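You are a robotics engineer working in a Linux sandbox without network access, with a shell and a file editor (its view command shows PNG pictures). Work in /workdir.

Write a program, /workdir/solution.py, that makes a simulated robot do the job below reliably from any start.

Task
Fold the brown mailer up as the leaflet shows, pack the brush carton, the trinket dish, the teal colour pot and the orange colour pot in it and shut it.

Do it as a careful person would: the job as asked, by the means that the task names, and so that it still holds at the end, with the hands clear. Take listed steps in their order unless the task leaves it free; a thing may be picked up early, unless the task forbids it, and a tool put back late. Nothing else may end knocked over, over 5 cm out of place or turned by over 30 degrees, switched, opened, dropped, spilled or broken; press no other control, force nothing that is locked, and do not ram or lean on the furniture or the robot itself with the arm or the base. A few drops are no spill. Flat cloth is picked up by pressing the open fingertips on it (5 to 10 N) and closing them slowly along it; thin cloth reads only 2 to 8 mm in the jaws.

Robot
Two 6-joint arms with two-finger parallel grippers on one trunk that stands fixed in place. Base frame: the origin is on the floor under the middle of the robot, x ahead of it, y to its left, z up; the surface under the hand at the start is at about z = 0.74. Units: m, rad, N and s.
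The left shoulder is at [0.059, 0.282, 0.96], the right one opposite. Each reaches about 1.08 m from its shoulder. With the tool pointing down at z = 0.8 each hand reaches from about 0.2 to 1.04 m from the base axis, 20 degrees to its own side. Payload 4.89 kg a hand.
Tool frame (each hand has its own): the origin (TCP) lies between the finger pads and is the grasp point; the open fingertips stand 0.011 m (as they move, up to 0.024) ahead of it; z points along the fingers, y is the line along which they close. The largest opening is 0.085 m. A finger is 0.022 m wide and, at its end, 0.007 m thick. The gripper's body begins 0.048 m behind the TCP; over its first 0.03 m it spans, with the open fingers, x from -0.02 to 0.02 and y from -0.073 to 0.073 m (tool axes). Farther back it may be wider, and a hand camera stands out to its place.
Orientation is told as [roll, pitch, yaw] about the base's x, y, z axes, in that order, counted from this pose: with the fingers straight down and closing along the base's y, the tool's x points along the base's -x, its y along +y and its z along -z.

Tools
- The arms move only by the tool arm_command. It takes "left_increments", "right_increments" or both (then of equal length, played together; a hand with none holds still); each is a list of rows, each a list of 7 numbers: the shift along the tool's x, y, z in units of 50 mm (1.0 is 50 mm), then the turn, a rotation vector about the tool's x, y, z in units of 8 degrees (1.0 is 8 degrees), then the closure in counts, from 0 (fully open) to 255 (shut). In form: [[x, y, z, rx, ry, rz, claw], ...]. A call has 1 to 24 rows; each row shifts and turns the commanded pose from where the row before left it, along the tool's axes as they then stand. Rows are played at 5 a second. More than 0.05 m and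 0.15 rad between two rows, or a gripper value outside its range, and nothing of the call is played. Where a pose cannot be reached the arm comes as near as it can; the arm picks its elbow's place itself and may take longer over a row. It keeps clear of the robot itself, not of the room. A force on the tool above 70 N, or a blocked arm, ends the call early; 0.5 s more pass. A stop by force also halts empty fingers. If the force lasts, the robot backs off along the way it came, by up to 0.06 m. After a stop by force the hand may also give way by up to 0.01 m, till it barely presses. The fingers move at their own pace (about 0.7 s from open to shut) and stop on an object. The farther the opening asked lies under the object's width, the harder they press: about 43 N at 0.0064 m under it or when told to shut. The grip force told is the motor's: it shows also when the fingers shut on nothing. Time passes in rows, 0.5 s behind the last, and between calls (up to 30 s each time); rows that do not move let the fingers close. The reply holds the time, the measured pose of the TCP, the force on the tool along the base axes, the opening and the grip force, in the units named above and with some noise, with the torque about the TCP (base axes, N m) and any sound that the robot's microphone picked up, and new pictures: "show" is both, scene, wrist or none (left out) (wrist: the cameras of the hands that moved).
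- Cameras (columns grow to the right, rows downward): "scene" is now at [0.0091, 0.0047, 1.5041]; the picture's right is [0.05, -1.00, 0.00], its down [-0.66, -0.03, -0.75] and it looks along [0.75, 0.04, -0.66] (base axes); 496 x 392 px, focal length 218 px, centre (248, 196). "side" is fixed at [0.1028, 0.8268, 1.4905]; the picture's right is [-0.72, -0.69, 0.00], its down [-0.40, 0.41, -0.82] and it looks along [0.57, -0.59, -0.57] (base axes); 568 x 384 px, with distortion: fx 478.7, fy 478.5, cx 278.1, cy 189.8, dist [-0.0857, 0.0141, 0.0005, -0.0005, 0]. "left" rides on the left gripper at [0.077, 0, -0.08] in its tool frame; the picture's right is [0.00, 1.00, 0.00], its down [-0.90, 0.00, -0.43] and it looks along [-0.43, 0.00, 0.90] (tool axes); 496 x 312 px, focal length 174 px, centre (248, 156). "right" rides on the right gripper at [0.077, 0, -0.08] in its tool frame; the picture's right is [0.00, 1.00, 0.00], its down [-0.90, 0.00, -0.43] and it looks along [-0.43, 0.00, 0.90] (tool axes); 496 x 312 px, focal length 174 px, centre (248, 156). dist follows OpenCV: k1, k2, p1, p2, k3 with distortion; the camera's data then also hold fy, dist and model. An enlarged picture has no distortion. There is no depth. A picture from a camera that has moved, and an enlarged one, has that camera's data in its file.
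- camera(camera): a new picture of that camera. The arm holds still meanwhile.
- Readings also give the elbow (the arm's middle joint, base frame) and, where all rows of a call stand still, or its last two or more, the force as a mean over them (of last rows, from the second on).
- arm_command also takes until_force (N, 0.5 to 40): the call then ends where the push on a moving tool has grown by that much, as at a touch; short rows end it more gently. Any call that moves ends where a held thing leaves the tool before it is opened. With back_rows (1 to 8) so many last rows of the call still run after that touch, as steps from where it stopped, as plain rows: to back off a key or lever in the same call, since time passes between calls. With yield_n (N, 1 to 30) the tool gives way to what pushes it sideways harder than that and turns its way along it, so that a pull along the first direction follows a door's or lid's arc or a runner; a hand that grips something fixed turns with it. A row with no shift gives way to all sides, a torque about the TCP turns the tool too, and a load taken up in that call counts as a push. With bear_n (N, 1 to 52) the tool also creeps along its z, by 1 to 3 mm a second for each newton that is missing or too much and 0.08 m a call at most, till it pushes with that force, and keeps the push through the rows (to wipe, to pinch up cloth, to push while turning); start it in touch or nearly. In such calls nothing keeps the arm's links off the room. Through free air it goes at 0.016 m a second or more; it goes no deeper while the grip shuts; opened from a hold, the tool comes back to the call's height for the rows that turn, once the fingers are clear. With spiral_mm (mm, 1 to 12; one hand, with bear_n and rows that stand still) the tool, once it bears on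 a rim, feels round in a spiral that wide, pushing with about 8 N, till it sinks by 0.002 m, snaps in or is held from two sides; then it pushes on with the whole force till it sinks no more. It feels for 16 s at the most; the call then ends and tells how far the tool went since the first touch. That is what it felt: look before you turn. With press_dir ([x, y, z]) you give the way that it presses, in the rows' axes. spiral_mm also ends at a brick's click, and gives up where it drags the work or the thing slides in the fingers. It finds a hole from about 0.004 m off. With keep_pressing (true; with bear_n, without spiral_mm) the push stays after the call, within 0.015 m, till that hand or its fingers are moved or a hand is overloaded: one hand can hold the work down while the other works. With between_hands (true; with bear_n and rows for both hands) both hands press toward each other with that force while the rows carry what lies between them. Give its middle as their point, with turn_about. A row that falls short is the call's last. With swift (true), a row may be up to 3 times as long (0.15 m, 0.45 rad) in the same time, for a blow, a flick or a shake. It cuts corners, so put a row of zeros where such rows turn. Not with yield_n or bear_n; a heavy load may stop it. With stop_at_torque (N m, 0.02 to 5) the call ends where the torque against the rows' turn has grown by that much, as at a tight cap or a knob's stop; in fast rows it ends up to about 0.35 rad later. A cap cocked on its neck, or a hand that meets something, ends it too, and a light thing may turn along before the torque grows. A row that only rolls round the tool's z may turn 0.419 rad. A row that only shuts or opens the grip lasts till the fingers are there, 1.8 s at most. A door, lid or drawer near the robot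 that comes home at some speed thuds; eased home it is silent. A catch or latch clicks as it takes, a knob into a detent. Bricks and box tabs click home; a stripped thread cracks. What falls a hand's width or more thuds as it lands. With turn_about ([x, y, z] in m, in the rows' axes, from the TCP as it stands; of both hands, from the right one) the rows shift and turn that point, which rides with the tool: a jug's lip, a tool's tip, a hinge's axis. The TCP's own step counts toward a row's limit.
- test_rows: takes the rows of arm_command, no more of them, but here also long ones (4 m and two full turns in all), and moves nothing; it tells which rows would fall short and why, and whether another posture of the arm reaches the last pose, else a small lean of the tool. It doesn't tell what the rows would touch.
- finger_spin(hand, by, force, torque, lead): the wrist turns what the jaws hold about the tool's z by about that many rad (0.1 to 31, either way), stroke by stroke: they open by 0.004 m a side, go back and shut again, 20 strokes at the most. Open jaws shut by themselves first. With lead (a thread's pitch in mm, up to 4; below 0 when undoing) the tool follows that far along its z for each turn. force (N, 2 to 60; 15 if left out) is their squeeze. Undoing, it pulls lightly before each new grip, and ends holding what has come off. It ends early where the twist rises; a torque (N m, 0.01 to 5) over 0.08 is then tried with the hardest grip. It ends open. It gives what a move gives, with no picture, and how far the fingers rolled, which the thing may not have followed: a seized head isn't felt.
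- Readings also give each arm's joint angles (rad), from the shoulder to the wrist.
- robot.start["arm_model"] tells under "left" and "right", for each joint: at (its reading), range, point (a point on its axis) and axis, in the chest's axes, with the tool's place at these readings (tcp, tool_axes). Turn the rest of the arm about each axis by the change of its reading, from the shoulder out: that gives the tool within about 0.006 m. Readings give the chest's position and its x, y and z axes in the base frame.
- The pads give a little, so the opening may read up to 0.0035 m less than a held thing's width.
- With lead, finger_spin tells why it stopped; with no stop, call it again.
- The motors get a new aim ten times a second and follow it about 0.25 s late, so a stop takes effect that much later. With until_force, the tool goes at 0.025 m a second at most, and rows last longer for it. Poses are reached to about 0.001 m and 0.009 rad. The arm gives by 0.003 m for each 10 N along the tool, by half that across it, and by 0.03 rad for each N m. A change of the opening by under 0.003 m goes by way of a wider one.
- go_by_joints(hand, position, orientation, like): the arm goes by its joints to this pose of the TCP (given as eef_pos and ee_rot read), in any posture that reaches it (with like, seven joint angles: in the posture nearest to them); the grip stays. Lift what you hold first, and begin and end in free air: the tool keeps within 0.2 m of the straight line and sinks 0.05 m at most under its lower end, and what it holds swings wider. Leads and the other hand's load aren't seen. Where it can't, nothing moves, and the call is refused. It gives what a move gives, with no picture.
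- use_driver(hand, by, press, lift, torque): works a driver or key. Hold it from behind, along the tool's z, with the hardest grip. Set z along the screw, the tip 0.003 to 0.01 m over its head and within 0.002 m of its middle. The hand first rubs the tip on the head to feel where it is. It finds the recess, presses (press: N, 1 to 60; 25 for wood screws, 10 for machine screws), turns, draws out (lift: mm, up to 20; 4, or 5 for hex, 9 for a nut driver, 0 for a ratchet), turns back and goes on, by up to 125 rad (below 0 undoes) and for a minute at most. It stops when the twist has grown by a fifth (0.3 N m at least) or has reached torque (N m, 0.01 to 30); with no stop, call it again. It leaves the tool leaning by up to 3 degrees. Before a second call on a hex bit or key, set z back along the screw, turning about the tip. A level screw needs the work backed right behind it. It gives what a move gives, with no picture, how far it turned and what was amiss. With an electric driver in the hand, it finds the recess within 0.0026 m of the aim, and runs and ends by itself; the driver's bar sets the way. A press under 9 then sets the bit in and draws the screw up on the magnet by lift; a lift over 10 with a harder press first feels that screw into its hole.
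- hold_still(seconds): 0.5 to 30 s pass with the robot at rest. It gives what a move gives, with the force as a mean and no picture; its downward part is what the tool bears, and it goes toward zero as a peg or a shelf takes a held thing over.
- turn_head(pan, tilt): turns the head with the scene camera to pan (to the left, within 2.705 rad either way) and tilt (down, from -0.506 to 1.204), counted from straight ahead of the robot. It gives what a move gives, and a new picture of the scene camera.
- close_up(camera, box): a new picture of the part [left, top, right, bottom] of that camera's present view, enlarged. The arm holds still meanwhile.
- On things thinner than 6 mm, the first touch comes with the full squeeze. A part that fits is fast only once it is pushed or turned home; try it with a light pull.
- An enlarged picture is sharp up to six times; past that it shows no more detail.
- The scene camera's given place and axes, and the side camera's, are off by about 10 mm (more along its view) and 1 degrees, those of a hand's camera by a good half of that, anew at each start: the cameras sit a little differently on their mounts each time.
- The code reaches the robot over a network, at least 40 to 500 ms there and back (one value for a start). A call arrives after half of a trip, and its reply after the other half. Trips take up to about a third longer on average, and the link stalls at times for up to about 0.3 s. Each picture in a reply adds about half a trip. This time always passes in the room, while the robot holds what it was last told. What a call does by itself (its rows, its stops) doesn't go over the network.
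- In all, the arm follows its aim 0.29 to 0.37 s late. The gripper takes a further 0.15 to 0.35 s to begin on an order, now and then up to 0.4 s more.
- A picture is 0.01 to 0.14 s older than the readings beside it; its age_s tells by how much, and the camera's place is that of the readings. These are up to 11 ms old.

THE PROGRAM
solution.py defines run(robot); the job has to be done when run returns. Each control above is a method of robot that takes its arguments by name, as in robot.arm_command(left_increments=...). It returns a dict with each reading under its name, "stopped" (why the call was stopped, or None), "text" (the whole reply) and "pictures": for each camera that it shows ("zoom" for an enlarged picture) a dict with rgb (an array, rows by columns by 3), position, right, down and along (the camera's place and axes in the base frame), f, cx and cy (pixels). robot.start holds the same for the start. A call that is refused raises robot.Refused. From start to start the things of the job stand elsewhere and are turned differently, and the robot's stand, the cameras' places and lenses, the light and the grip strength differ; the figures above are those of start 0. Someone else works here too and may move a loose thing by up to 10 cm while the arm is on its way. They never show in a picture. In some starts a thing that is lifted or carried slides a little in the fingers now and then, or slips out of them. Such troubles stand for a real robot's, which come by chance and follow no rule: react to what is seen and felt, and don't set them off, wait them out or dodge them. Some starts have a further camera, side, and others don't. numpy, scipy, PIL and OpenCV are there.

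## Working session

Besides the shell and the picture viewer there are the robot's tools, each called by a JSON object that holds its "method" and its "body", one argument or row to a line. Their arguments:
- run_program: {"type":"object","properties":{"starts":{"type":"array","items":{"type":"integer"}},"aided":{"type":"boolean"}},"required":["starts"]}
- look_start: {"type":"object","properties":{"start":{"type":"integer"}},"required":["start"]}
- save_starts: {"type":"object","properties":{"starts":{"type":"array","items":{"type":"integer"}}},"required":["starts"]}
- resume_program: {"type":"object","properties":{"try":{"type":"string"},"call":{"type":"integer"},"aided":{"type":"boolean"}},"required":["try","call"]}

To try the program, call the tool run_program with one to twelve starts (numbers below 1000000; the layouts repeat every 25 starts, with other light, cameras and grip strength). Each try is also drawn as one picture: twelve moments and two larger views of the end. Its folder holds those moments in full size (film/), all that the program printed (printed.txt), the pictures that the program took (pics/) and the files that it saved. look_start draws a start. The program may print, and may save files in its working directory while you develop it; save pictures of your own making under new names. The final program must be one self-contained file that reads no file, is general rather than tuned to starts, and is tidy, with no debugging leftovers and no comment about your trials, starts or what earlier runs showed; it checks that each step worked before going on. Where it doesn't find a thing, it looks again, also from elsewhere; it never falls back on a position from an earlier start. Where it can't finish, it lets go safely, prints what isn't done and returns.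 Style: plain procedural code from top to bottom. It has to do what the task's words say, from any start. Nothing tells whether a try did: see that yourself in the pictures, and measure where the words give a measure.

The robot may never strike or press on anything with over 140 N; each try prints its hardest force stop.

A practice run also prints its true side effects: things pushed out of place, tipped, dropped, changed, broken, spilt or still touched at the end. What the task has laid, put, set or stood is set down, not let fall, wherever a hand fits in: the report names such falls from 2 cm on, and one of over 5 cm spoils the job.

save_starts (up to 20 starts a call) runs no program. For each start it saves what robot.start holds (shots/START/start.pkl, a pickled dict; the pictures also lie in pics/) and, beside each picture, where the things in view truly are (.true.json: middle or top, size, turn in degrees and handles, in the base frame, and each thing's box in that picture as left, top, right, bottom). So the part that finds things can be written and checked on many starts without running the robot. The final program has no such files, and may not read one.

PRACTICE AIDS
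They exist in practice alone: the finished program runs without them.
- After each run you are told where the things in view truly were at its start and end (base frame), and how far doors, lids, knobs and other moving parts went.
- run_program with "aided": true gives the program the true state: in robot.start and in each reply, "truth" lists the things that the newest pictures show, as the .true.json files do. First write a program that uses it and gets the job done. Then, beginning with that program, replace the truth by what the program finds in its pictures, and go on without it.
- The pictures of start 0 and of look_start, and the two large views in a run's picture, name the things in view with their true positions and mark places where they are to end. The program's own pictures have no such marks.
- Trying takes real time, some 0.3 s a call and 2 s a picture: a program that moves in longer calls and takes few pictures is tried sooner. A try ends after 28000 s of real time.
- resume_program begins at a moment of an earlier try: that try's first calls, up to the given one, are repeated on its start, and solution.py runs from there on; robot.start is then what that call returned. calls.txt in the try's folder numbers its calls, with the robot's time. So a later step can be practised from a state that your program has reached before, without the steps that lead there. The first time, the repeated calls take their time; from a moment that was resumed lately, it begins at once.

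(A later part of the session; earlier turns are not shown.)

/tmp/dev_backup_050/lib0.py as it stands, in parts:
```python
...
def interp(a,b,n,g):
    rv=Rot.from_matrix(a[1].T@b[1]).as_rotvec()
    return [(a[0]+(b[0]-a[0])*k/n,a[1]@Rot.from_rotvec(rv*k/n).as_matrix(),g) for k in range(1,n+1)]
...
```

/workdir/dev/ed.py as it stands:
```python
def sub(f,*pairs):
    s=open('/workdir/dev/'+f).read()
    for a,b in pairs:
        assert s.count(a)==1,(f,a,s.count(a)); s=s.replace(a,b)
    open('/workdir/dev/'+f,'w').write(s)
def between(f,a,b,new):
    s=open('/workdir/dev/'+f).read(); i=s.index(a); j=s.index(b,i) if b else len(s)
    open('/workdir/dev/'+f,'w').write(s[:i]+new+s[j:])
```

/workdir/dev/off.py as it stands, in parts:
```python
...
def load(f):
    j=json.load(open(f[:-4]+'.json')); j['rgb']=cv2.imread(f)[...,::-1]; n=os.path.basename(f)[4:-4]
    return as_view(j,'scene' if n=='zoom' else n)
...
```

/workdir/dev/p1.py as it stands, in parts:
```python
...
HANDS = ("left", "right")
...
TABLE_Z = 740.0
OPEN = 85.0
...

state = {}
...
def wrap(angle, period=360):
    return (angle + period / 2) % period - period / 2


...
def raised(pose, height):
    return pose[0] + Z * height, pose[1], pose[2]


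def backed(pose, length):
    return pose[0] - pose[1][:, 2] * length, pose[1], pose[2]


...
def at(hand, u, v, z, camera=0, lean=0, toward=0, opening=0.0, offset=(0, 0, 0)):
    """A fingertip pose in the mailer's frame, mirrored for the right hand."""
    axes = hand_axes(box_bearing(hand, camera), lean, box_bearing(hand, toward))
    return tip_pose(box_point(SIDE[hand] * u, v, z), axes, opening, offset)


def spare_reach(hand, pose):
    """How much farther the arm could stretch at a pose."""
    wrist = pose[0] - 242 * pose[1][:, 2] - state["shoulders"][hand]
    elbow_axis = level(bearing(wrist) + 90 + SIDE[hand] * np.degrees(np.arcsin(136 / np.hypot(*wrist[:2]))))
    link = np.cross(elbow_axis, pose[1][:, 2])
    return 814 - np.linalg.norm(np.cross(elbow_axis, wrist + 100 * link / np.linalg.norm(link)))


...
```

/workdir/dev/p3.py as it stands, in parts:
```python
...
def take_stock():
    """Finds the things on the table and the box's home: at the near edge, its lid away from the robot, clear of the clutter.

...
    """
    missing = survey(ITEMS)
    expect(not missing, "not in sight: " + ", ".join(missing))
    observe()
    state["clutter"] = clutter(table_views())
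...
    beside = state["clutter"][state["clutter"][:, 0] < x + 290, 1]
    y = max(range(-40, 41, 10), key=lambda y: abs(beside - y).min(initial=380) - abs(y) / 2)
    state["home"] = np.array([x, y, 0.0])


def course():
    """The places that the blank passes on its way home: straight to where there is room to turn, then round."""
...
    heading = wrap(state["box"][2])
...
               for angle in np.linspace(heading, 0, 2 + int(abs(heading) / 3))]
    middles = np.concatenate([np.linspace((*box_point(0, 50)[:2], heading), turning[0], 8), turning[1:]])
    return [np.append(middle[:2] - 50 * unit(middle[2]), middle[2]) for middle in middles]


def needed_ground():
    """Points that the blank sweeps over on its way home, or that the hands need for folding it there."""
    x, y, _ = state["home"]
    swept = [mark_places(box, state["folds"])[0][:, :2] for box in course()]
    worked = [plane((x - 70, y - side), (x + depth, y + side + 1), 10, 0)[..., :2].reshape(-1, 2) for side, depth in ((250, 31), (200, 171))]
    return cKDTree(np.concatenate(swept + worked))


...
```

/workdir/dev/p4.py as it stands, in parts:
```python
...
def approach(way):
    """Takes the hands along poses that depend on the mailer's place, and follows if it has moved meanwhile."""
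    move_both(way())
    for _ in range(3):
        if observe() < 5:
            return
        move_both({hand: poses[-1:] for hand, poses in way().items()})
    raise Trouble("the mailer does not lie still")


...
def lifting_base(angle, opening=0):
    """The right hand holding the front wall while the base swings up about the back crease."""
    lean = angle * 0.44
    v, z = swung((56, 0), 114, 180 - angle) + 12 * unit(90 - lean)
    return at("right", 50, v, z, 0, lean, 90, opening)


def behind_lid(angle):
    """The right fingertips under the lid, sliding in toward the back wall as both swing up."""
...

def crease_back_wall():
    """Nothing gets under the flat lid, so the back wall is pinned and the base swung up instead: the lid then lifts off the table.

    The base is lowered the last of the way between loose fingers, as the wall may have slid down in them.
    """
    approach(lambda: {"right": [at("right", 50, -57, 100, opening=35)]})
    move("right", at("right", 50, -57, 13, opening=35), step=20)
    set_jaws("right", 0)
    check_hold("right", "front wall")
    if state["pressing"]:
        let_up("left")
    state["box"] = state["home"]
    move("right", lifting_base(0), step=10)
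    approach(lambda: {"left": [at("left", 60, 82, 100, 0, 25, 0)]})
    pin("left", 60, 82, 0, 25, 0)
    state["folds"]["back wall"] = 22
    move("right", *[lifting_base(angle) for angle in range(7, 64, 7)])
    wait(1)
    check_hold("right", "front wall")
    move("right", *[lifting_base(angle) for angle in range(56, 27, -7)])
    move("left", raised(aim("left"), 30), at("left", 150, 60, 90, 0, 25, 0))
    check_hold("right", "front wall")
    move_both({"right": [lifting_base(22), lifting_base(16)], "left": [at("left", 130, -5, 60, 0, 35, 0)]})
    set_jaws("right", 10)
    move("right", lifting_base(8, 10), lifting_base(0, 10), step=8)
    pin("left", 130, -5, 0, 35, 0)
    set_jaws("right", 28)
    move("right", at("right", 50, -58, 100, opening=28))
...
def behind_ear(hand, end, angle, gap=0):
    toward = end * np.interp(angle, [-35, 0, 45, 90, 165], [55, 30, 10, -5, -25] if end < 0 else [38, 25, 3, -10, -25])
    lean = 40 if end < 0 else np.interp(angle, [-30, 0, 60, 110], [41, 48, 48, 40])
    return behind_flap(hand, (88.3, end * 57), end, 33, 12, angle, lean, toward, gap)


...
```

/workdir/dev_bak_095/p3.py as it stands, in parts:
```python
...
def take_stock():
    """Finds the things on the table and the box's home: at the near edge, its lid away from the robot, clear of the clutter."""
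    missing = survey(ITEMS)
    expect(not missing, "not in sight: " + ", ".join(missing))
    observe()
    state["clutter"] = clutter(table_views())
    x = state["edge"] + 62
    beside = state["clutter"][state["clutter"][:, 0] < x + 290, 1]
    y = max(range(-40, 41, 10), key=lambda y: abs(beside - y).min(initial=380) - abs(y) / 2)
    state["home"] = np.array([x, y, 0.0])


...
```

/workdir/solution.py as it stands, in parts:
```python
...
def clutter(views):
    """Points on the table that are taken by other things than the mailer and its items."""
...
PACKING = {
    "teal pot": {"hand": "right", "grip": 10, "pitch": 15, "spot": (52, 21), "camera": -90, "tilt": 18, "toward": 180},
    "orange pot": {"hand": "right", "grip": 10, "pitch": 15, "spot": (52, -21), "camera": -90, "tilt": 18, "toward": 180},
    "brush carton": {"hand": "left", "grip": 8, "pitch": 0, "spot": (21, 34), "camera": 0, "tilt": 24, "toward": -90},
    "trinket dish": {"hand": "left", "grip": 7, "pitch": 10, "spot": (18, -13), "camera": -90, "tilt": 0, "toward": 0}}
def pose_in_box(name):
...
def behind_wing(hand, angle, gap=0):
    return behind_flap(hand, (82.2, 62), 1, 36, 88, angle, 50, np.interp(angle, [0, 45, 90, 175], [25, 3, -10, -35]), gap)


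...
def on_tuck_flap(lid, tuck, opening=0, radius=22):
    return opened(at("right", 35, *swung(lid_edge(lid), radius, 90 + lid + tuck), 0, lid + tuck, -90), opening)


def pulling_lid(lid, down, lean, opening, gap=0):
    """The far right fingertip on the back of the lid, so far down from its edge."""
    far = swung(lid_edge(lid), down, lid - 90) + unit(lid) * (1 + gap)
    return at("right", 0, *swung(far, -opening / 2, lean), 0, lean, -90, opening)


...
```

```bash
cd /workdir; for r in $(ls -d runs/* | tail -3); do echo $r; grep "!!\|XX\|TT\|crease_back_\|SS\|PP\|press_lid\|shut_lid\|^end\|  in " $r/log.txt | cut -c1-200; done
```

```text
runs/100_start20
   PP park trinket dish [820.4 245.4   0. ]
   !! #176 crease_back_wall:1168  right hand out of reach, approached as far as the arm can: row 9 (row 9: joint 3 at its end (1 is at the shoulder); short by 0.008 m and 0.035 rad)
  o19 #192 crease_back_ s0.86 [758.1  -4.1   1.7] e[ 0.1  0.6 -0.1] bw=24/24
   !! #193 fold_back_wall:1200  right hand out of reach, approached as far as the arm can: row 8 (row 8: joint 3 at its end (1 is at the shoulder); short by 0.013 m and 0.052 rad)
   !! #194 fold_back_wall:1200  right hand out of reach, approached as far as the arm can: row 1 (row 1: joint 3 at its end (1 is at the shoulder); short by 0.01 m and 0.035 rad)
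   !! #195 fold_back_wall:1200  right hand out of reach, approached as far as the arm can: row 1 (row 1: joint 3 at its end (1 is at the shoulder); short by 0.02 m and 0.087 rad)
   XX #195 a pose is out of reach [0.3, 0.0] [-6.6 -0.5 25.2] [ 0.8  0.3 -0.3]
   TT a pose is out of reach
   !! #198 tries:1656  right hand out of reach, approached as far as the arm can: row 1 (row 1: joint 3 at its end (1 is at the shoulder); short by 0.03 m and 0.0 rad)
   XX #198 a pose is out of reach [0.3, 0.0] [-4.2 -2.  24.8] [ 0.6  0.7 -0.4]
   XX #212 the mailer cannot be made out [0.3, 0.0] [0.  1.1 0.2] [-0.2  0.5  0.6]
   !! #221 fold_back_wall:1200  right hand out of reach, approached as far as the arm can: row 8 (row 8: joint 3 at its end (1 is at the shoulder); short by 0.013 m and 0.052 rad)
   !! #222 fold_back_wall:1200  right hand out of reach, approached as far as the arm can: row 1 (row 1: joint 3 at its end (1 is at the shoulder); short by 0.01 m and 0.052 rad)
   !! #223 fold_back_wall:1200  right hand out of reach, approached as far as the arm can: row 1 (row 1: joint 3 at its end (1 is at the shoulder); short by 0.021 m and 0.087 rad)
   XX #223 a pose is out of reach [0.3, 0.0] [-2.8 -1.  25.3] [-0.2 -0.7  0.2]
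   TT a pose is out of reach
   !! #226 tries:1656  right hand out of reach, approached as far as the arm can: row 1 (row 1: joint 3 at its end (1 is at the shoulder); short by 0.02 m and 0.0 rad)
   XX #226 a pose is out of reach [0.3, 0.0] [-4.5  0.2 24.6] [-1.8 -0.3 -0.3]
   XX #240 the mailer cannot be made out [0.3, 0.0] [-0.2  0.3  0.7] [-0.3 -0.2 -0.3]
   !! #249 fold_back_wall:1200  right hand out of reach, approached as far as the arm can: row 8 (row 8: joint 3 at its end (1 is at the shoulder); short by 0.012 m and 0.052 rad)
   !! #250 fold_back_wall:1200  right hand out of reach, approached as far as the arm can: row 1 (row 1: joint 3 at its end (1 is at the shoulder); short by 0.011 m and 0.052 rad)
   !! #251 fold_back_wall:1200  right hand out of reach, approached as far as the arm can: row 1 (row 1: joint 3 at its end (1 is at the shoulder); short by 0.021 m and 0.087 rad)
   XX #251 a pose is out of reach [0.3, 0.0] [-6.1 -0.6 25.5] [0.3 0.2 0.2]
   TT a pose is out of reach
   !! #253 tries:1656  right hand out of reach, approached as far as the arm can: row 2 (row 2: joint 3 at its end (1 is at the shoulder); short by 0.011 m and 0.0 rad)
   !! #254 tries:1656  right hand out of reach, approached as far as the arm can: row 3 (row 3: joint 3 at its end (1 is at the shoulder); short by 0.031 m and 0.0 rad)
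   XX #254 a pose is out of reach [0.3, 0.0] [-4.   0.8 25.4] [0.1 0.8 0.4]
   XX #268 the mailer cannot be made out [0.3, 0.0] [0.7 0.3 0.3] [-0.2 -0.7  0.3]
   !! #277 fold_back_wall:1200  right hand out of reach, approached as far as the arm can: row 8 (row 8: joint 3 at its end (1 is at the shoulder); short by 0.014 m and 0.052 rad)
   !! #278 fold_back_wall:1200  right hand out of reach, approached as far as the arm can: row 2 (row 2: joint 3 at its end (1 is at the shoulder); short by 0.021 m and 0.087 rad)
   XX #278 a pose is out of reach [0.3, 0.0] [-6.7 -0.4 25.9] [-0.9  0.6 -0.1]
   TT a pose is out of reach
end 371.0
runs/100_start21
  o19 #179 crease_back_ s0.92 [709.6 -34.3   0.7] e[0.6 0.2 0.1] bw=25/25
   !! #325 squeeze_side:1321  heard: click, click
   !! #386 squeeze_side:1321  heard: click, click
  in tp[-49  22] | cp[-48  21  12]
  in tp[-49  21] op[-48 -22] | cp[-48  21  12] cp[-48 -23  12]
  in tp[-49  22] op[-49 -22] bc[19 34] | bc[20 32 11]y0 cp[-48  21  12] cp[-49 -23  12]
  in tp[-49  22] op[-49 -22] bc[19 34] td[ 18 -12] | bc[21 32 11]y0 td[ 18 -12  12] cp[-48  21  12] cp[-49 -23  12]
17 shut_lid #570 t942
  o57 #574 shut_lid s0.84 [712.  -28.9   1.7] e[0.7 0.1 0.1] lid=-1 (lw 96)
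   !! #590 shut_lid:1588 stopped in row 1 (right hand): the held thing left the tool; the commanded pose is now the measured one
  o59 #601 shut_lid s0.87 [713.  -28.8   1.3] e[0.  0.2 0.1] bw=92 lid=76 (lw 96)
18 press_lid #601 t992
  o61 #612 press_lid s0.82 [713.1 -29.    1.3] e[0.1 0.  0.1] lid=90 (lw 96)
end 1014.0
runs/100_start45
   PP park trinket dish [820.4 245.2   0. ]
   !! #176 crease_back_wall:1168  right hand out of reach, approached as far as the arm can: row 9 (row 9: joint 3 at its end (1 is at the shoulder); short by 0.006 m and 0.017 rad)
  o19 #192 crease_back_ s0.79 [755.   -1.1   1.9] e[-0.   0.  -0.1] bw=24/24
   !! #193 fold_back_wall:1200  right hand out of reach, approached as far as the arm can: row 8 (row 8: joint 3 at its end (1 is at the shoulder); short by 0.013 m and 0.052 rad)
   !! #194 fold_back_wall:1200  right hand out of reach, approached as far as the arm can: row 1 (row 1: joint 3 at its end (1 is at the shoulder); short by 0.009 m and 0.035 rad)
   !! #195 fold_back_wall:1200  right hand out of reach, approached as far as the arm can: row 1 (row 1: joint 3 at its end (1 is at the shoulder); short by 0.019 m and 0.087 rad)
   !! #196 fold_back_wall:1200  right hand out of reach, approached as far as the arm can: row 2 (row 2: joint 3 at its end (1 is at the shoulder); short by 0.028 m and 0.105 rad)
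   XX #196 a pose is out of reach [0.0, 0.0] [-7.2 -1.5 24.1] [ 0.6  1.3 -0.3]
   TT a pose is out of reach
   !! #199 tries:1656  right hand out of reach, approached as far as the arm can: row 2 (row 2: joint 3 at its end (1 is at the shoulder); short by 0.033 m and 0.0 rad)
   XX #199 a pose is out of reach [0.0, 0.0] [-4.4 -1.2 26.7] [-0.6  0.1  0.9]
   XX #213 the mailer cannot be made out [0.0, 0.0] [-0.7  0.6  0.1] [-0.6  0.1 -0.1]
   !! #222 fold_back_wall:1200  right hand out of reach, approached as far as the arm can: row 8 (row 8: joint 3 at its end (1 is at the shoulder); short by 0.011 m and 0.035 rad)
   !! #223 fold_back_wall:1200  right hand out of reach, approached as far as the arm can: row 1 (row 1: joint 3 at its end (1 is at the shoulder); short by 0.009 m and 0.035 rad)
   !! #224 fold_back_wall:1200  right hand out of reach, approached as far as the arm can: row 1 (row 1: joint 3 at its end (1 is at the shoulder); short by 0.019 m and 0.087 rad)
   !! #225 fold_back_wall:1200  right hand out of reach, approached as far as the arm can: row 1 (row 1: joint 3 at its end (1 is at the shoulder); short by 0.009 m and 0.035 rad)
   !! #226 fold_back_wall:1200  right hand out of reach, approached as far as the arm can: row 1 (row 1: joint 3 at its end (1 is at the shoulder); short by 0.01 m and 0.035 rad)
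   !! #227 fold_back_wall:1200  right hand out of reach, approached as far as the arm can: row 1 (row 1: joint 3 at its end (1 is at the shoulder); short by 0.019 m and 0.07 rad)
   !! #228 fold_back_wall:1201  right hand out of reach, approached as far as the arm can: row 2 (row 2: joint 3 at its end (1 is at the shoulder); short by 0.02 m and 0.017 rad)
   XX #228 a pose is out of reach [0.0, 0.0] [-7.3  0.  26.3] [ 0.5 -0.2  0.1]
   TT a pose is out of reach
   !! #231 tries:1656  right hand out of reach, approached as far as the arm can: row 3 (row 3: joint 3 at its end (1 is at the shoulder); short by 0.026 m and 0.0 rad)
   XX #231 a pose is out of reach [0.0, 0.0] [-7.1 -0.7 26.9] [-0.4  0.4 -0.2]
   XX #245 the mailer cannot be made out [0.0, 0.0] [-1.   0.9  0.5] [-0.1 -0.1  1.1]
   !! #254 fold_back_wall:1200  right hand out of reach, approached as far as the arm can: row 8 (row 8: joint 3 at its end (1 is at the shoulder); short by 0.012 m and 0.052 rad)
   !! #255 fold_back_wall:1200  right hand out of reach, approached as far as the arm can: row 2 (row 2: joint 3 at its end (1 is at the shoulder); short by 0.021 m and 0.087 rad)
   XX #255 a pose is out of reach [0.0, 0.0] [-7.  -0.6 25.7] [ 0.   0.9 -0.8]
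   TT a pose is out of reach
   !! #258 tries:1656  right hand out of reach, approached as far as the arm can: row 1 (row 1: joint 3 at its end (1 is at the shoulder); short by 0.031 m and 0.0 rad)
   XX #258 a pose is out of reach [0.0, 0.0] [-7.6 -0.4 27.3] [-0.5  0.2 -0.4]
   XX #272 the mailer cannot be made out [0.0, 0.0] [-0.2 -0.1  0.2] [-0.3  0.2  0.7]
   !! #281 fold_back_wall:1200  right hand out of reach, approached as far as the arm can: row 8 (row 8: joint 3 at its end (1 is at the shoulder); short by 0.012 m and 0.052 rad)
   !! #282 fold_back_wall:1200  right hand out of reach, approached as far as the arm can: row 1 (row 1: joint 3 at its end (1 is at the shoulder); short by 0.009 m and 0.035 rad)
   !! #283 fold_back_wall:1200  right hand out of reach, approached as far as the arm can: row 1 (row 1: joint 3 at its end (1 is at the shoulder); short by 0.019 m and 0.087 rad)
   !! #284 fold_back_wall:1200  right hand out of reach, approached as far as the arm can: row 1 (row 1: joint 3 at its end (1 is at the shoulder); short by 0.009 m and 0.035 rad)
   !! #285 fold_back_wall:1200  right hand out of reach, approached as far as the arm can: row 1 (row 1: joint 3 at its end (1 is at the shoulder); short by 0.026 m and 0.087 rad)
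   XX #285 a pose is out of reach [0.0, 0.0] [-6.8  2.  24.2] [ 0.2 -0.3 -0.3]
   TT a pose is out of reach
end 361.7
```

```bash
cd /workdir/dev && cat > /tmp/e.py <<'E'
exec(open('/workdir/dev/ed.py').read())
sub('p3.py',('''    """Finds the things on the table and the box's home: at the near edge, its lid away from the robot, clear of the clutter."""
''','''    """Finds the things on the table and the box's home: at the near edge, its lid away from the robot, clear of the clutter.

    At a far table the box stands a little over the edge, so that a hand still reaches behind its lid.
    """
'''),
('''    x = state["edge"] + 62
''','''    x = state["edge"] + np.clip(FARTHEST_HOME - state["edge"], 42, 62)
'''),
('''    x, y, _ = state["home"]
    heading = wrap(state["box"][2])
    turning = [(x + np.interp(abs(angle), [0, 45, 76, 92], [50, 60, 60, 78]), np.interp(abs(angle), [20, 70], [y, 0]), angle)
''','''    (x, y, _), edge = state["home"], state["edge"]
    heading = wrap(state["box"][2])
    turning = [(np.interp(abs(angle), [0, 45, 76, 92], [x + 50, edge + 122, edge + 122, edge + 140]), np.interp(abs(angle), [20, 70], [y, 0]), angle)
'''))
sub('p1.py',('''OPEN = 85.0
''','''OPEN = 85.0
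FARTHEST_HOME = 738.0
'''))
sub('p4.py',("def crease_back_wall(swing):","def crease_back_wall():"),
("range(7, swing + 1, 7)","range(7, 64, 7)"),("range(swing - 7, 27, -7)","range(56, 27, -7)"),
('''    for swing in (63, 70, 70):
        if state["folds"]["back wall"] <= 19:
            crease_back_wall(swing)
''','''    for _ in range(3):
        if state["folds"]["back wall"] <= 19:
            crease_back_wall()
'''))
E
python /tmp/e.py; cd /workdir; cat > /tmp/a.py <<'E'
exec(open('/workdir/dev/off.py').read())
state['shoulders']=pickle.load(open('/workdir/runs/078_start116/state17.pkl','rb'))[0]['shoulders']
for b in ((738,0,0),(742,0,2),(738,40,0),(708,40,0)):
    state['box']=np.array(b,float)
    print(b,[round(spare_reach('right',lifting_base(a))) for a in (56,63)],'lid',min(round(spare_reach('right',behind_lid(a))) for a in range(20,160,5)),
      [round(spare_reach('right',p)) for p in (at("right", 160, 225, 90, -90, 50, 0),at("right", 200, 150, 170, -90, 40, 0),at("right", 35, 50, 270),on_tuck_flap(-4,4,40,85),pulling_lid(0,20,0,75,12))],
      [min(round(spare_reach(h,behind_ear(h,1,a))) for a in range(-30,166,10)) for h in HANDS],[min(round(spare_reach(h,behind_wing(h,a))) for a in range(0,178,10)) for h in HANDS],
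      {n:round(spare_reach(PACKING[n]['hand'],raised(pose_in_box(n),50))) for n in PACKING},
      'ear approach',[round(spare_reach(h,raised(backed(behind_ear(h,1,-30,10),60),40))) for h in HANDS],'inside',round(spare_reach('right',at('right',70,-28,130,180,20,0))))
state.update(edge=696.,home=np.array([738.,0,0]),box=np.array([870.,-4,150])); print(np.array(course())[[0,7,26,33,43,-1]])
E
python /tmp/a.py; cat dev/p[0-9]*.py > solution.py; python -c "import solution" && diff solution_095.py solution.py
```

```text
(738, 0, 0) [29, 3] lid 16 [17, 77, 35, 28, 75] [31, 31] [62, 62] {'teal pot': 145, 'orange pot': 179, 'brush carton': 197, 'trinket dish': 182} ear approach [-6, -6] inside 208
(742, 0, 2) [22, -4] lid 0 [0, 60, 30, 23, 71] [38, 16] [71, 45] {'teal pot': 144, 'orange pot': 179, 'brush carton': 193, 'trinket dish': 178} ear approach [2, -21] inside 199
(738, 40, 0) [12, -14] lid 9 [15, 75, 17, 10, 54] [36, 23] [64, 58] {'teal pot': 121, 'orange pot': 154, 'brush carton': 219, 'trinket dish': 203} ear approach [-2, -11] inside 192
(708, 40, 0) [38, 13] lid 39 [45, 105, 41, 35, 79] [66, 53] [94, 87] {'teal pot': 145, 'orange pot': 177, 'brush carton': 245, 'trinket dish': 229} ear approach [28, 18] inside 219
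[[870.   -4.  150. ]
 [879.3 -25.  150. ]
 [839.6 -49.9  94.1]
 [803.8 -47.9  73.5]
 [781.5 -34.8  44.1]
 [738.    0.    0. ]]
22a23
> FARTHEST_HOME = 738.0
139c140
< def within_reach(hand, point, camera):
---
> def within_reach(hand, point, camera, least_lean=0):
141c142
<     options = [hand_axes(camera, lean, bearing(state["shoulders"][hand] - point)) for lean in range(46)]
---
>     options = [hand_axes(camera, lean, bearing(state["shoulders"][hand] - point)) for lean in np.arange(least_lean, 46)]
733c734
<             spot_mailer(table_views(), last[2] + np.arange(-60, 61, 4))
---
>             spot_mailer(table_views(), last[2] + (np.arange(-60, 61, 4) if folds else np.arange(-180, 180, 4)))
908c909,912
<     """Finds the things on the table and the box's home: at the near edge, its lid away from the robot, clear of the clutter."""
---
>     """Finds the things on the table and the box's home: at the near edge, its lid away from the robot, clear of the clutter.
> 
>     At a far table the box stands a little over the edge, so that a hand still reaches behind its lid.
>     """
913c917
<     x = state["edge"] + 62
---
>     x = state["edge"] + np.clip(FARTHEST_HOME - state["edge"], 42, 62)
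921c925
<     x, y, _ = state["home"]
---
>     (x, y, _), edge = state["home"], state["edge"]
923c927
<     turning = [(x + np.interp(abs(angle), [0, 45, 76, 92], [50, 60, 60, 78]), np.interp(abs(angle), [20, 70], [y, 0]), angle)
---
>     turning = [(np.interp(abs(angle), [0, 45, 76, 92], [x + 50, edge + 122, edge + 122, edge + 140]), np.interp(abs(angle), [20, 70], [y, 0]), angle)
986,987c990,991
< def in_notch(hand, box, crossed, height):
<     """A fingertip in the notch between a back ear and a wing. It is never aimed below the table top beyond its edge."""
---
> def notch(hand, box, crossed, height):
>     """A point in the notch between a back ear and a wing. It is never below the table top beyond its edge."""
989,990c993,1000
<     point = np.append(point, TABLE_Z + max(height, np.interp(point[0] - state["edge"], [-5, 10], [1, -3])))
<     axes = within_reach(hand, point, box[2] + (0 if crossed else 180))
---
>     return np.append(point, TABLE_Z + max(height, np.interp(point[0] - state["edge"], [-5, 10], [1, -3])))
> 
> 
> def in_notch(hand, box, crossed, height):
>     """A fingertip in its notch. Where the far hand must lean, the near one leans too, which keeps the wrists apart."""
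>     point, camera = notch(hand, box, crossed, height), box[2] + (0 if crossed else 180)
>     other = lean_and_yaw(within_reach(OTHER[hand], notch(OTHER[hand], box, crossed, height), camera))
>     axes = within_reach(hand, point, camera, np.hypot(*other[:2]) * (1 if crossed else 0.5))
1068a1079,1082
> def check_hold(hand, panel):
>     expect(1 < jaws(hand) < 6, f"the {panel} is not between the fingers")
> 
> 
1077c1091
<     expect(1 < jaws(hand) < 6, "the fingers have missed the front wall")
---
>     check_hold(hand, "front wall")
1143c1157,1160
<     """Nothing gets under the flat lid, so the back wall is pinned and the base swung up instead: the lid then lifts off the table."""
---
>     """Nothing gets under the flat lid, so the back wall is pinned and the base swung up instead: the lid then lifts off the table.
> 
>     The base is lowered the last of the way between loose fingers, as the wall may have slid down in them.
>     """
1147c1164,1166
<     expect(1 < jaws("right") < 6, "the fingers have missed the front wall")
---
>     check_hold("right", "front wall")
>     if state["pressing"]:
>         let_up("left")
1151a1171
>     state["folds"]["back wall"] = 22
1153a1174
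>     check_hold("right", "front wall")
1156c1177,1180
<     move_both({"right": [lifting_base(angle) for angle in (21, 14, 7, 0)], "left": [at("left", 130, -5, 60, 0, 35, 0)]})
---
>     check_hold("right", "front wall")
>     move_both({"right": [lifting_base(22), lifting_base(16)], "left": [at("left", 130, -5, 60, 0, 35, 0)]})
>     set_jaws("right", 10)
>     move("right", lifting_base(8, 10), lifting_base(0, 10), step=8)
1162d1185
<     expect(state["folds"]["back wall"] > 19, "the lid has not lifted far enough off the table")
1166,1171c1189,1196
<     """Swings the lid and the back wall far over the base, then does the front wall again, so that both stay upright."""
<     get_set("back wall")
<     if state["folds"]["back wall"] <= 19:
<         crease_back_wall()
<     else:
<         move("left", at("left", 130, -5, 100, 0, 35, 0))
---
>     """Swings the lid and the back wall far over the base, then does the front wall again, so that both stay upright.
> 
>     A slightly creased blank rocks over onto its lid unless it is held, so it is pinned before it is looked at.
>     """
>     if not 8 < state["folds"].get("back wall", 0) < 50:
>         get_set("back wall")
>     if state["folds"]["back wall"] > 8:
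>         move("left", at("left", 150, -5, 120, 0, 35, 0), at("left", 130, -5, 50, 0, 35, 0))
1172a1198,1203
>         rest("right")
>         observe({"back wall": state["folds"]["back wall"]})
>     for _ in range(3):
>         if state["folds"]["back wall"] <= 19:
>             crease_back_wall()
>     expect(state["folds"]["back wall"] > 19, "the lid has not lifted far enough off the table")
1185c1216
<     expect(is_near("back wall", 93, 10) and is_near("front wall", 93, 10), "the front and back walls do not stand upright")
---
>     expect(is_near("back wall", 93, 10) and is_near("front wall", 91, 12), "the front and back walls do not stand upright")
1536c1567
<     expect(1 < jaws("right") < 6, "the fingers have missed the tuck flap")
---
>     check_hold("right", "tuck flap")
1637c1668
<     """Does one step of the job, again if need be. Gives whether it has worked."""
---
>     """Does one step of the job, again if need be, after a fresh look with the hands clear. Gives whether it has worked."""
1641a1673
>         tries(observe)
```

```bash
cd /workdir && wc -l dev/p*.py && cat dev/p4.py && cat /tmp/a.py
```

```text
  303 dev/p1.py
  409 dev/p2.py
  319 dev/p3.py
  331 dev/p4.py
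  326 dev/p5.py
 1688 total


# ---------------------------------------------------------------- folding the tray

def pin(hand, u, v, camera, lean, toward):
    """Pins the mailer to the table with shut fingertips."""
    move(hand, at(hand, u, v, 18, camera, lean, toward))
    move(hand, at(hand, u, v, 5, camera, lean, toward), step=6)
    hold_down(hand)


def bear_down(hand, newtons):
    for _ in range(5):
        missing = newtons - force(hand)[2]
        if missing > 2:
            move(hand, raised(aim(hand), -min(0.4 * missing, 5)), step=2)


def tip_height(hand):
    position, axes, opening = measured(hand)
    return position[2] + axes[2, 2] * tip_length(opening) - TABLE_Z


def approach(way):
    """Takes the hands along poses that depend on the mailer's place, and follows if it has moved meanwhile."""
    move_both(way())
    for _ in range(3):
        if observe() < 5:
            return
        move_both({hand: poses[-1:] for hand, poses in way().items()})
    raise Trouble("the mailer does not lie still")


def pin_base(hand):
    approach(lambda: {hand: [at(hand, 25, -2, 130, -45, 15, -20)]})
    pin(hand, 25, -2, -45, 15, -20)


def unpin(hand):
    move(hand, raised(aim(hand), 135))
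    rest(hand)


def is_near(name, angle, tolerance):
    return abs(state["folds"][name] - angle) <= tolerance


def check_hold(hand, panel):
    expect(1 < jaws(hand) < 6, f"the {panel} is not between the fingers")


def hold_front_wall(hand, shift=0):
    """Takes hold of the standing front wall and slides the box home, or so far to the hand's side of that."""
    def astride(height):
        return backed(opened(at(hand, 46, -58.5, 36, 0, 25, -9), 24), height)

    approach(lambda: {hand: [astride(110)]})
    move(hand, astride(30), astride(0), step=25)
    set_jaws(hand, 0)
    check_hold(hand, "front wall")
    if shift or not is_home(7, 12, 3):
        state["box"] = state["home"] + Y * SIDE[hand] * shift
        move(hand, opened(astride(0), 0), step=10, twist=3)


def release_front_wall(hand):
    set_jaws(hand, 24)
    move(hand, backed(aim(hand), 50), opened(at(hand, 150, -70, 125, 0, 25, -9), 24))


def slide_box(hand, shift=0):
    if shift or not is_home(7, 12, 3):
        hold_front_wall(hand, shift)
        release_front_wall(hand)


def get_set(*panels):
    """Before a fold: the items out of the way, the box at home, the hands beside it and the panels' angles known."""
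    make_room()
    slide_box("left")
    rest(*HANDS)
    observe({name: state["folds"].get(name, 0) for name in panels})


def behind_front_wall(angle, u, radius=42, lean=0):
    return at("right", u, *swung((-56, 0), radius, 180 - angle), -90, lean, -90, offset=(-11, 0, 0))


def raise_front_wall():
    """The front wall lies over the table's edge: a slanted finger lifts it and folds it well past upright, as it springs back."""
    make_room()
    bring_home()
    approach(lambda: {"left": [at("left", 15, 25, 110, 0, 25, 20)], "right": [at("right", 30, -150, 110, -90, 20, -90)]})
    expect(is_home(12, 25, 7), "the blank has been moved")
    pin("left", 15, 25, 0, 25, 20)
    move("right", behind_front_wall(20, 30, 85, 35), behind_front_wall(-12, 30, 68, 35))
    move("right", *[behind_front_wall(angle, np.interp(angle, [40, 110], [30, 50]), np.interp(angle, [-12, 15, 50], [52, 48, 42]),
                                      np.interp(angle, [30, 80], [35, 0])) for angle in np.linspace(-12, 150, 24)], step=8)
    wait(3)
    move("right", *[behind_front_wall(angle, 50) for angle in range(140, 70, -15)], at("right", 50, -100, 110, -90))
    move("left", raised(aim("left"), 110))
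    rest(*HANDS)
    observe({"front wall": 84, "left front ear": -10, "right front ear": -10})
    expect(is_near("front wall", 88, 22), "the front wall does not stand")


def lifting_base(angle, opening=0):
    """The right hand holding the front wall while the base swings up about the back crease."""
    lean = angle * 0.44
    v, z = swung((56, 0), 114, 180 - angle) + 12 * unit(90 - lean)
    return at("right", 50, v, z, 0, lean, 90, opening)


def behind_lid(angle):
    """The right fingertips under the lid, sliding in toward the back wall as both swing up."""
    stages = [20, 90, 105, 120, 135, 145, 160]
    radius = np.interp(angle, stages, [172, 170, 160, 120, 72, 46, 42])
    lean = np.interp(angle, stages, [65, 60, 50, 35, 20, 10, 5])
    u = np.interp(angle, stages, [65, 65, 62, 55, 45, 35, 30])
    out = unit(angle - 90)
    v, z = swung((56, 0), radius, angle) + out * (1 + 11 * abs(out[0]) + 7 * abs(out[1]) * np.sin(np.radians(lean)))
    return at("right", u, v, z, -90, lean, 0)


def crease_back_wall():
    """Nothing gets under the flat lid, so the back wall is pinned and the base swung up instead: the lid then lifts off the table.

    The base is lowered the last of the way between loose fingers, as the wall may have slid down in them.
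    """
    approach(lambda: {"right": [at("right", 50, -57, 100, opening=35)]})
    move("right", at("right", 50, -57, 13, opening=35), step=20)
    set_jaws("right", 0)
    check_hold("right", "front wall")
    if state["pressing"]:
        let_up("left")
    state["box"] = state["home"]
    move("right", lifting_base(0), step=10)
    approach(lambda: {"left": [at("left", 60, 82, 100, 0, 25, 0)]})
    pin("left", 60, 82, 0, 25, 0)
    state["folds"]["back wall"] = 22
    move("right", *[lifting_base(angle) for angle in range(7, 64, 7)])
    wait(1)
    check_hold("right", "front wall")
    move("right", *[lifting_base(angle) for angle in range(56, 27, -7)])
    move("left", raised(aim("left"), 30), at("left", 150, 60, 90, 0, 25, 0))
    check_hold("right", "front wall")
    move_both({"right": [lifting_base(22), lifting_base(16)], "left": [at("left", 130, -5, 60, 0, 35, 0)]})
    set_jaws("right", 10)
    move("right", lifting_base(8, 10), lifting_base(0, 10), step=8)
    pin("left", 130, -5, 0, 35, 0)
    set_jaws("right", 28)
    move("right", at("right", 50, -58, 100, opening=28))
    rest("right")
    observe({"back wall": 22})


def fold_back_wall():
    """Swings the lid and the back wall far over the base, then does the front wall again, so that both stay upright.

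    A slightly creased blank rocks over onto its lid unless it is held, so it is pinned before it is looked at.
    """
    if not 8 < state["folds"].get("back wall", 0) < 50:
        get_set("back wall")
    if state["folds"]["back wall"] > 8:
        move("left", at("left", 150, -5, 120, 0, 35, 0), at("left", 130, -5, 50, 0, 35, 0))
        pin("left", 130, -5, 0, 35, 0)
        rest("right")
        observe({"back wall": state["folds"]["back wall"]})
    for _ in range(3):
        if state["folds"]["back wall"] <= 19:
            crease_back_wall()
    expect(state["folds"]["back wall"] > 19, "the lid has not lifted far enough off the table")
    move("right", at("right", 200, 60, 130, -90, 10, 0), at("right", 160, 225, 90, -90, 50, 0), at("right", 110, 225, 42, -90, 65, 0))
    move("right", at("right", 65, 222, 42, -90, 65, 0), step=20)
    move("right", *[behind_lid(angle) for angle in [*range(20, 91, 7), *np.arange(96, 160, 4.5)]])
    wait(8)
    move("right", *[behind_lid(angle) for angle in range(150, 69, -10)], at("right", 200, 150, 170, -90, 40, 0), ready("right"))
    move("right", at("right", 40, -110, 130, -90), at("right", 40, -100, 45, -90))
    move("right", *[behind_front_wall(angle, 40) for angle in np.linspace(70, 159, 13)])
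    wait(8)
    move("right", *[behind_front_wall(angle, 40) for angle in range(150, 70, -15)], at("right", 40, -100, 110, -90))
    move("left", raised(aim("left"), 110))
    rest(*HANDS)
    observe({"back wall": 92, "lid": 0, "front wall": 93, **{f"{hand} {end} ear": -20 for hand in HANDS for end in ("front", "back")}})
    expect(is_near("back wall", 93, 10) and is_near("front wall", 91, 12), "the front and back walls do not stand upright")


def behind_flap(hand, hinge, end, radius, z, angle, lean, toward, gap=0):
    """Shut fingertips on the outer face of an upright flap that is turned in by an angle, at the front (-1) or back (1) end."""
    out = unit(end * (90 - angle))
    axes = at(hand, 0, 0, 0, -90, lean, toward)[1]
    u, v = swung(hinge, radius, -end * angle) + out * (1 + gap + tip_extent(axes, level(box_bearing(hand, bearing(out)))))
    return at(hand, u, v, z, -90, lean, toward)


def behind_ear(hand, end, angle, gap=0):
    toward = end * np.interp(angle, [-35, 0, 45, 90, 165], [55, 30, 10, -5, -25] if end < 0 else [38, 25, 3, -10, -25])
    lean = 40 if end < 0 else np.interp(angle, [-30, 0, 60, 110], [41, 48, 48, 40])
    return behind_flap(hand, (88.3, end * 57), end, 33, 12, angle, lean, toward, gap)


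def fold_ears(hand):
    """Turns the two ears of one side in, far enough for them to spring back to square."""
    ears = {f"{hand} back ear": 1, f"{hand} front ear": -1}
    get_set(*ears)
    pin_base(OTHER[hand])
    for end in (end for name, end in ears.items() if state["folds"][name] <= 55):
        start, finish = behind_ear(hand, end, -30, 10), behind_ear(hand, end, 75, 5)
        move(hand, raised(backed(start, 60), 40), backed(start, 60), start)
        move(hand, *[behind_ear(hand, end, angle) for angle in np.linspace(-30, 166, 21)])
        wait(1)
        move(hand, *[behind_ear(hand, end, angle) for angle in np.linspace(166, 85, 6)], finish, backed(finish, 60), raised(backed(finish, 60), 60))
    rest(hand)
    unpin(OTHER[hand])
    observe({"back wall": 85, "front wall": 85, **dict.fromkeys(ears, 90)})
    expect(all(state["folds"][name] > 55 for name in ears), f"the {hand} ears have not turned in")


def crease_side(hand):
    """Wedges the edge of the flat side flap off the table, so that a finger can get under it."""
    def at_edge(u, z):
        return at(hand, u, 0, z, offset=(-11, 0, 0))

    for radius in (49.5, 48, 46.5):
        move(hand, at_edge(218, 100), at_edge(214, 20))
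        move(hand, at_edge(213, 6), at_edge(212, -1), at_edge(147.5 + radius, -1), step=3)
        move(hand, *[at_edge(*swung((147.5, -1), radius, angle)) for angle in [1.5, 3, 4.5, *np.arange(6, 56, 2.5)]])
        move(hand, at_edge(190, 48), at_edge(222, 45))
        rest(hand)
        observe({f"{hand} inner wall": 20})
        if state["folds"][f"{hand} inner wall"] > 5:
            return
    raise Trouble(f"the {hand} side flap has not lifted")


def under_side(hand, u, z, lean):
    """The inner edge of the shut fingertips at a point, the wrist leaning outward."""
    return at(hand, u, -10, z, 0, lean, 0, offset=(-11, 0, 0))


def lift_side(hand):
    """Gets under the side flap and swings it up by its far edge, so that it stays well off the table."""
    move(hand, under_side(hand, 218, 100, 15), under_side(hand, 218, 40, 15))
    move(hand, under_side(hand, 214, 11, 22), under_side(hand, 197, 11, 22), step=10)
    way = [under_side(hand, *swung((90.8, 1), np.interp(angle, [10, 40], [103, 97]), angle), np.interp(angle, [10, 60], [25, 35]))
           for angle in range(10, 91, 8)]
    move(hand, *way, *way[-3:3:-2])


def stand_side(hand):
    """Pushes the outer wall upright and slides up over its top, which tips the inner wall over the ears."""
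    move(hand, under_side(hand, 185, 75, 35), under_side(hand, 170, 24, 35))
    move(hand, *[under_side(hand, *swung((91.8, 1), 46, angle), 35) for angle in range(30, 91, 10)], step=10)
    move(hand, *[under_side(hand, u, z, 35) for u, z in ((91.8, 59), (86, 68), (80, 69))], step=4)


def press_ridge(hand):
    """Folds the stiffer of the two creases along the top of the wall by rolling the fingertips over it under load."""
    def on_ridge(u, z, lean):
        return at(hand, u, -10, z, 0, lean, 0)

    move(hand, on_ridge(88, 62, 30), step=3)
    move(hand, on_ridge(88, 58, 28), on_ridge(87, 54, 23), on_ridge(86, 48, 20), step=2, twist=4)
    move(hand, on_ridge(86.5, 45, 10), on_ridge(88, 44, 0), step=2, twist=4)
    bear_down(hand, 30)
    if tip_height(hand) > 58:
        bear_down(hand, 52)
    wait(2)
    move(hand, on_ridge(88, 66, 10), on_ridge(120, 85, 20), on_ridge(170, 90, 20), step=15)


def astride_side(hand, u, z, lean, opening):
    """The outer fingertip's pad at a point, the jaws closing across the side wall."""
    return at(hand, u, 0, z, -90, lean, 0, opening, (0, SIDE[hand] * opening / 2, 0))


def close_side(hand):
    """Takes the sprung double wall between the fingers and stands it up over the ears."""
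    move(hand, astride_side(hand, 185, 70, 30, 38), astride_side(hand, 170, 42, 35, 38))
    move(hand, astride_side(hand, 92.5, 45, 35, 38), step=10)
    move(hand, *[astride_side(hand, 92.4, *stage) for stage in ((38, 25, 36), (28, 12, 32), (20, 0, 24))], step=4, twist=4)


def squeeze_side(hand):
    """Squeezes the double wall shut, easing it up if its edge jams on the base, and drags it down, so that the tabs find their slots."""
    for opening in (16, 10, 6, 2):
        move(hand, astride_side(hand, min(92.3, 88.5 + opening / 2), 16, 0, opening), step=3)
    for z in (20, 23, 26):
        if jaws(hand) > 9:
            move(hand, astride_side(hand, 89.5, z, 0, 2))
    thickness = jaws(hand)
    for z in (9, 3, -2, -7):
        if state["clicks"] < 2 and force(hand)[2] < 34:
            move(hand, astride_side(hand, 89.5, z, 0, 2), step=2)
    move(hand, astride_side(hand, 105, max(tip_height(hand) - 2, 4), 0, 33))
    move(hand, astride_side(hand, 105, 25, 0, 70))
    move(hand, raised(aim(hand), 80))
    expect(4 < thickness < 12, f"the {hand} wall has not closed over the ears")


def lock_side(hand):
    """Presses on the double wall until its two tabs click into the base."""
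    move(hand, at(hand, 88.5, -10, 105))
    move(hand, at(hand, 88.5, -10, 62), step=15)
    move(hand, at(hand, 88.5, -10, 51), step=2)
    for newtons in (15, 25, 40):
        if state["clicks"] < 2:
            bear_down(hand, newtons)
    locked = state["clicks"] >= 2 or tip_height(hand) < 55.6
    move(hand, at(hand, 88.5, -10, 130))
    expect(locked, f"the tabs of the {hand} wall have not clicked in")


def fold_side(hand):
    get_set(f"{hand} outer wall")
    pin_base(OTHER[hand])
    if state["folds"][f"{hand} outer wall"] < 25:
        crease_side(hand)
        lift_side(hand)
    state["folds"].update({f"{hand} outer wall": 52, f"{hand} wall top": 40, f"{hand} inner wall": 50})
    stand_side(hand)
    press_ridge(hand)
    state["clicks"] = 0
    close_side(hand)
    squeeze_side(hand)
    lock_side(hand)
    rest(hand)
    unpin(OTHER[hand])
    state["folds"].update({f"{hand} {panel}": 90 for panel in ("wall top", "inner wall", "front ear", "back ear")})
    observe({f"{hand} outer wall": 90, "back wall": 90, "lid": state["folds"]["lid"]})
    expect(is_near(f"{hand} outer wall", 90, 8), f"the {hand} wall does not stay upright")
exec(open('/workdir/dev/off.py').read())
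state['shoulders']=pickle.load(open('/workdir/runs/078_start116/state17.pkl','rb'))[0]['shoulders']
for b in ((738,0,0),(742,0,2),(738,40,0),(708,40,0)):
    state['box']=np.array(b,float)
    print(b,[round(spare_reach('right',lifting_base(a))) for a in (56,63)],'lid',min(round(spare_reach('right',behind_lid(a))) for a in range(20,160,5)),
      [round(spare_reach('right',p)) for p in (at("right", 160, 225, 90, -90, 50, 0),at("right", 200, 150, 170, -90, 40, 0),at("right", 35, 50, 270),on_tuck_flap(-4,4,40,85),pulling_lid(0,20,0,75,12))],
      [min(round(spare_reach(h,behind_ear(h,1,a))) for a in range(-30,166,10)) for h in HANDS],[min(round(spare_reach(h,behind_wing(h,a))) for a in range(0,178,10)) for h in HANDS],
      {n:round(spare_reach(PACKING[n]['hand'],raised(pose_in_box(n),50))) for n in PACKING},
      'ear approach',[round(spare_reach(h,raised(backed(behind_ear(h,1,-30,10),60),40))) for h in HANDS],'inside',round(spare_reach('right',at('right',70,-28,130,180,20,0))))
state.update(edge=696.,home=np.array([738.,0,0]),box=np.array([870.,-4,150])); print(np.array(course())[[0,7,26,33,43,-1]])
```

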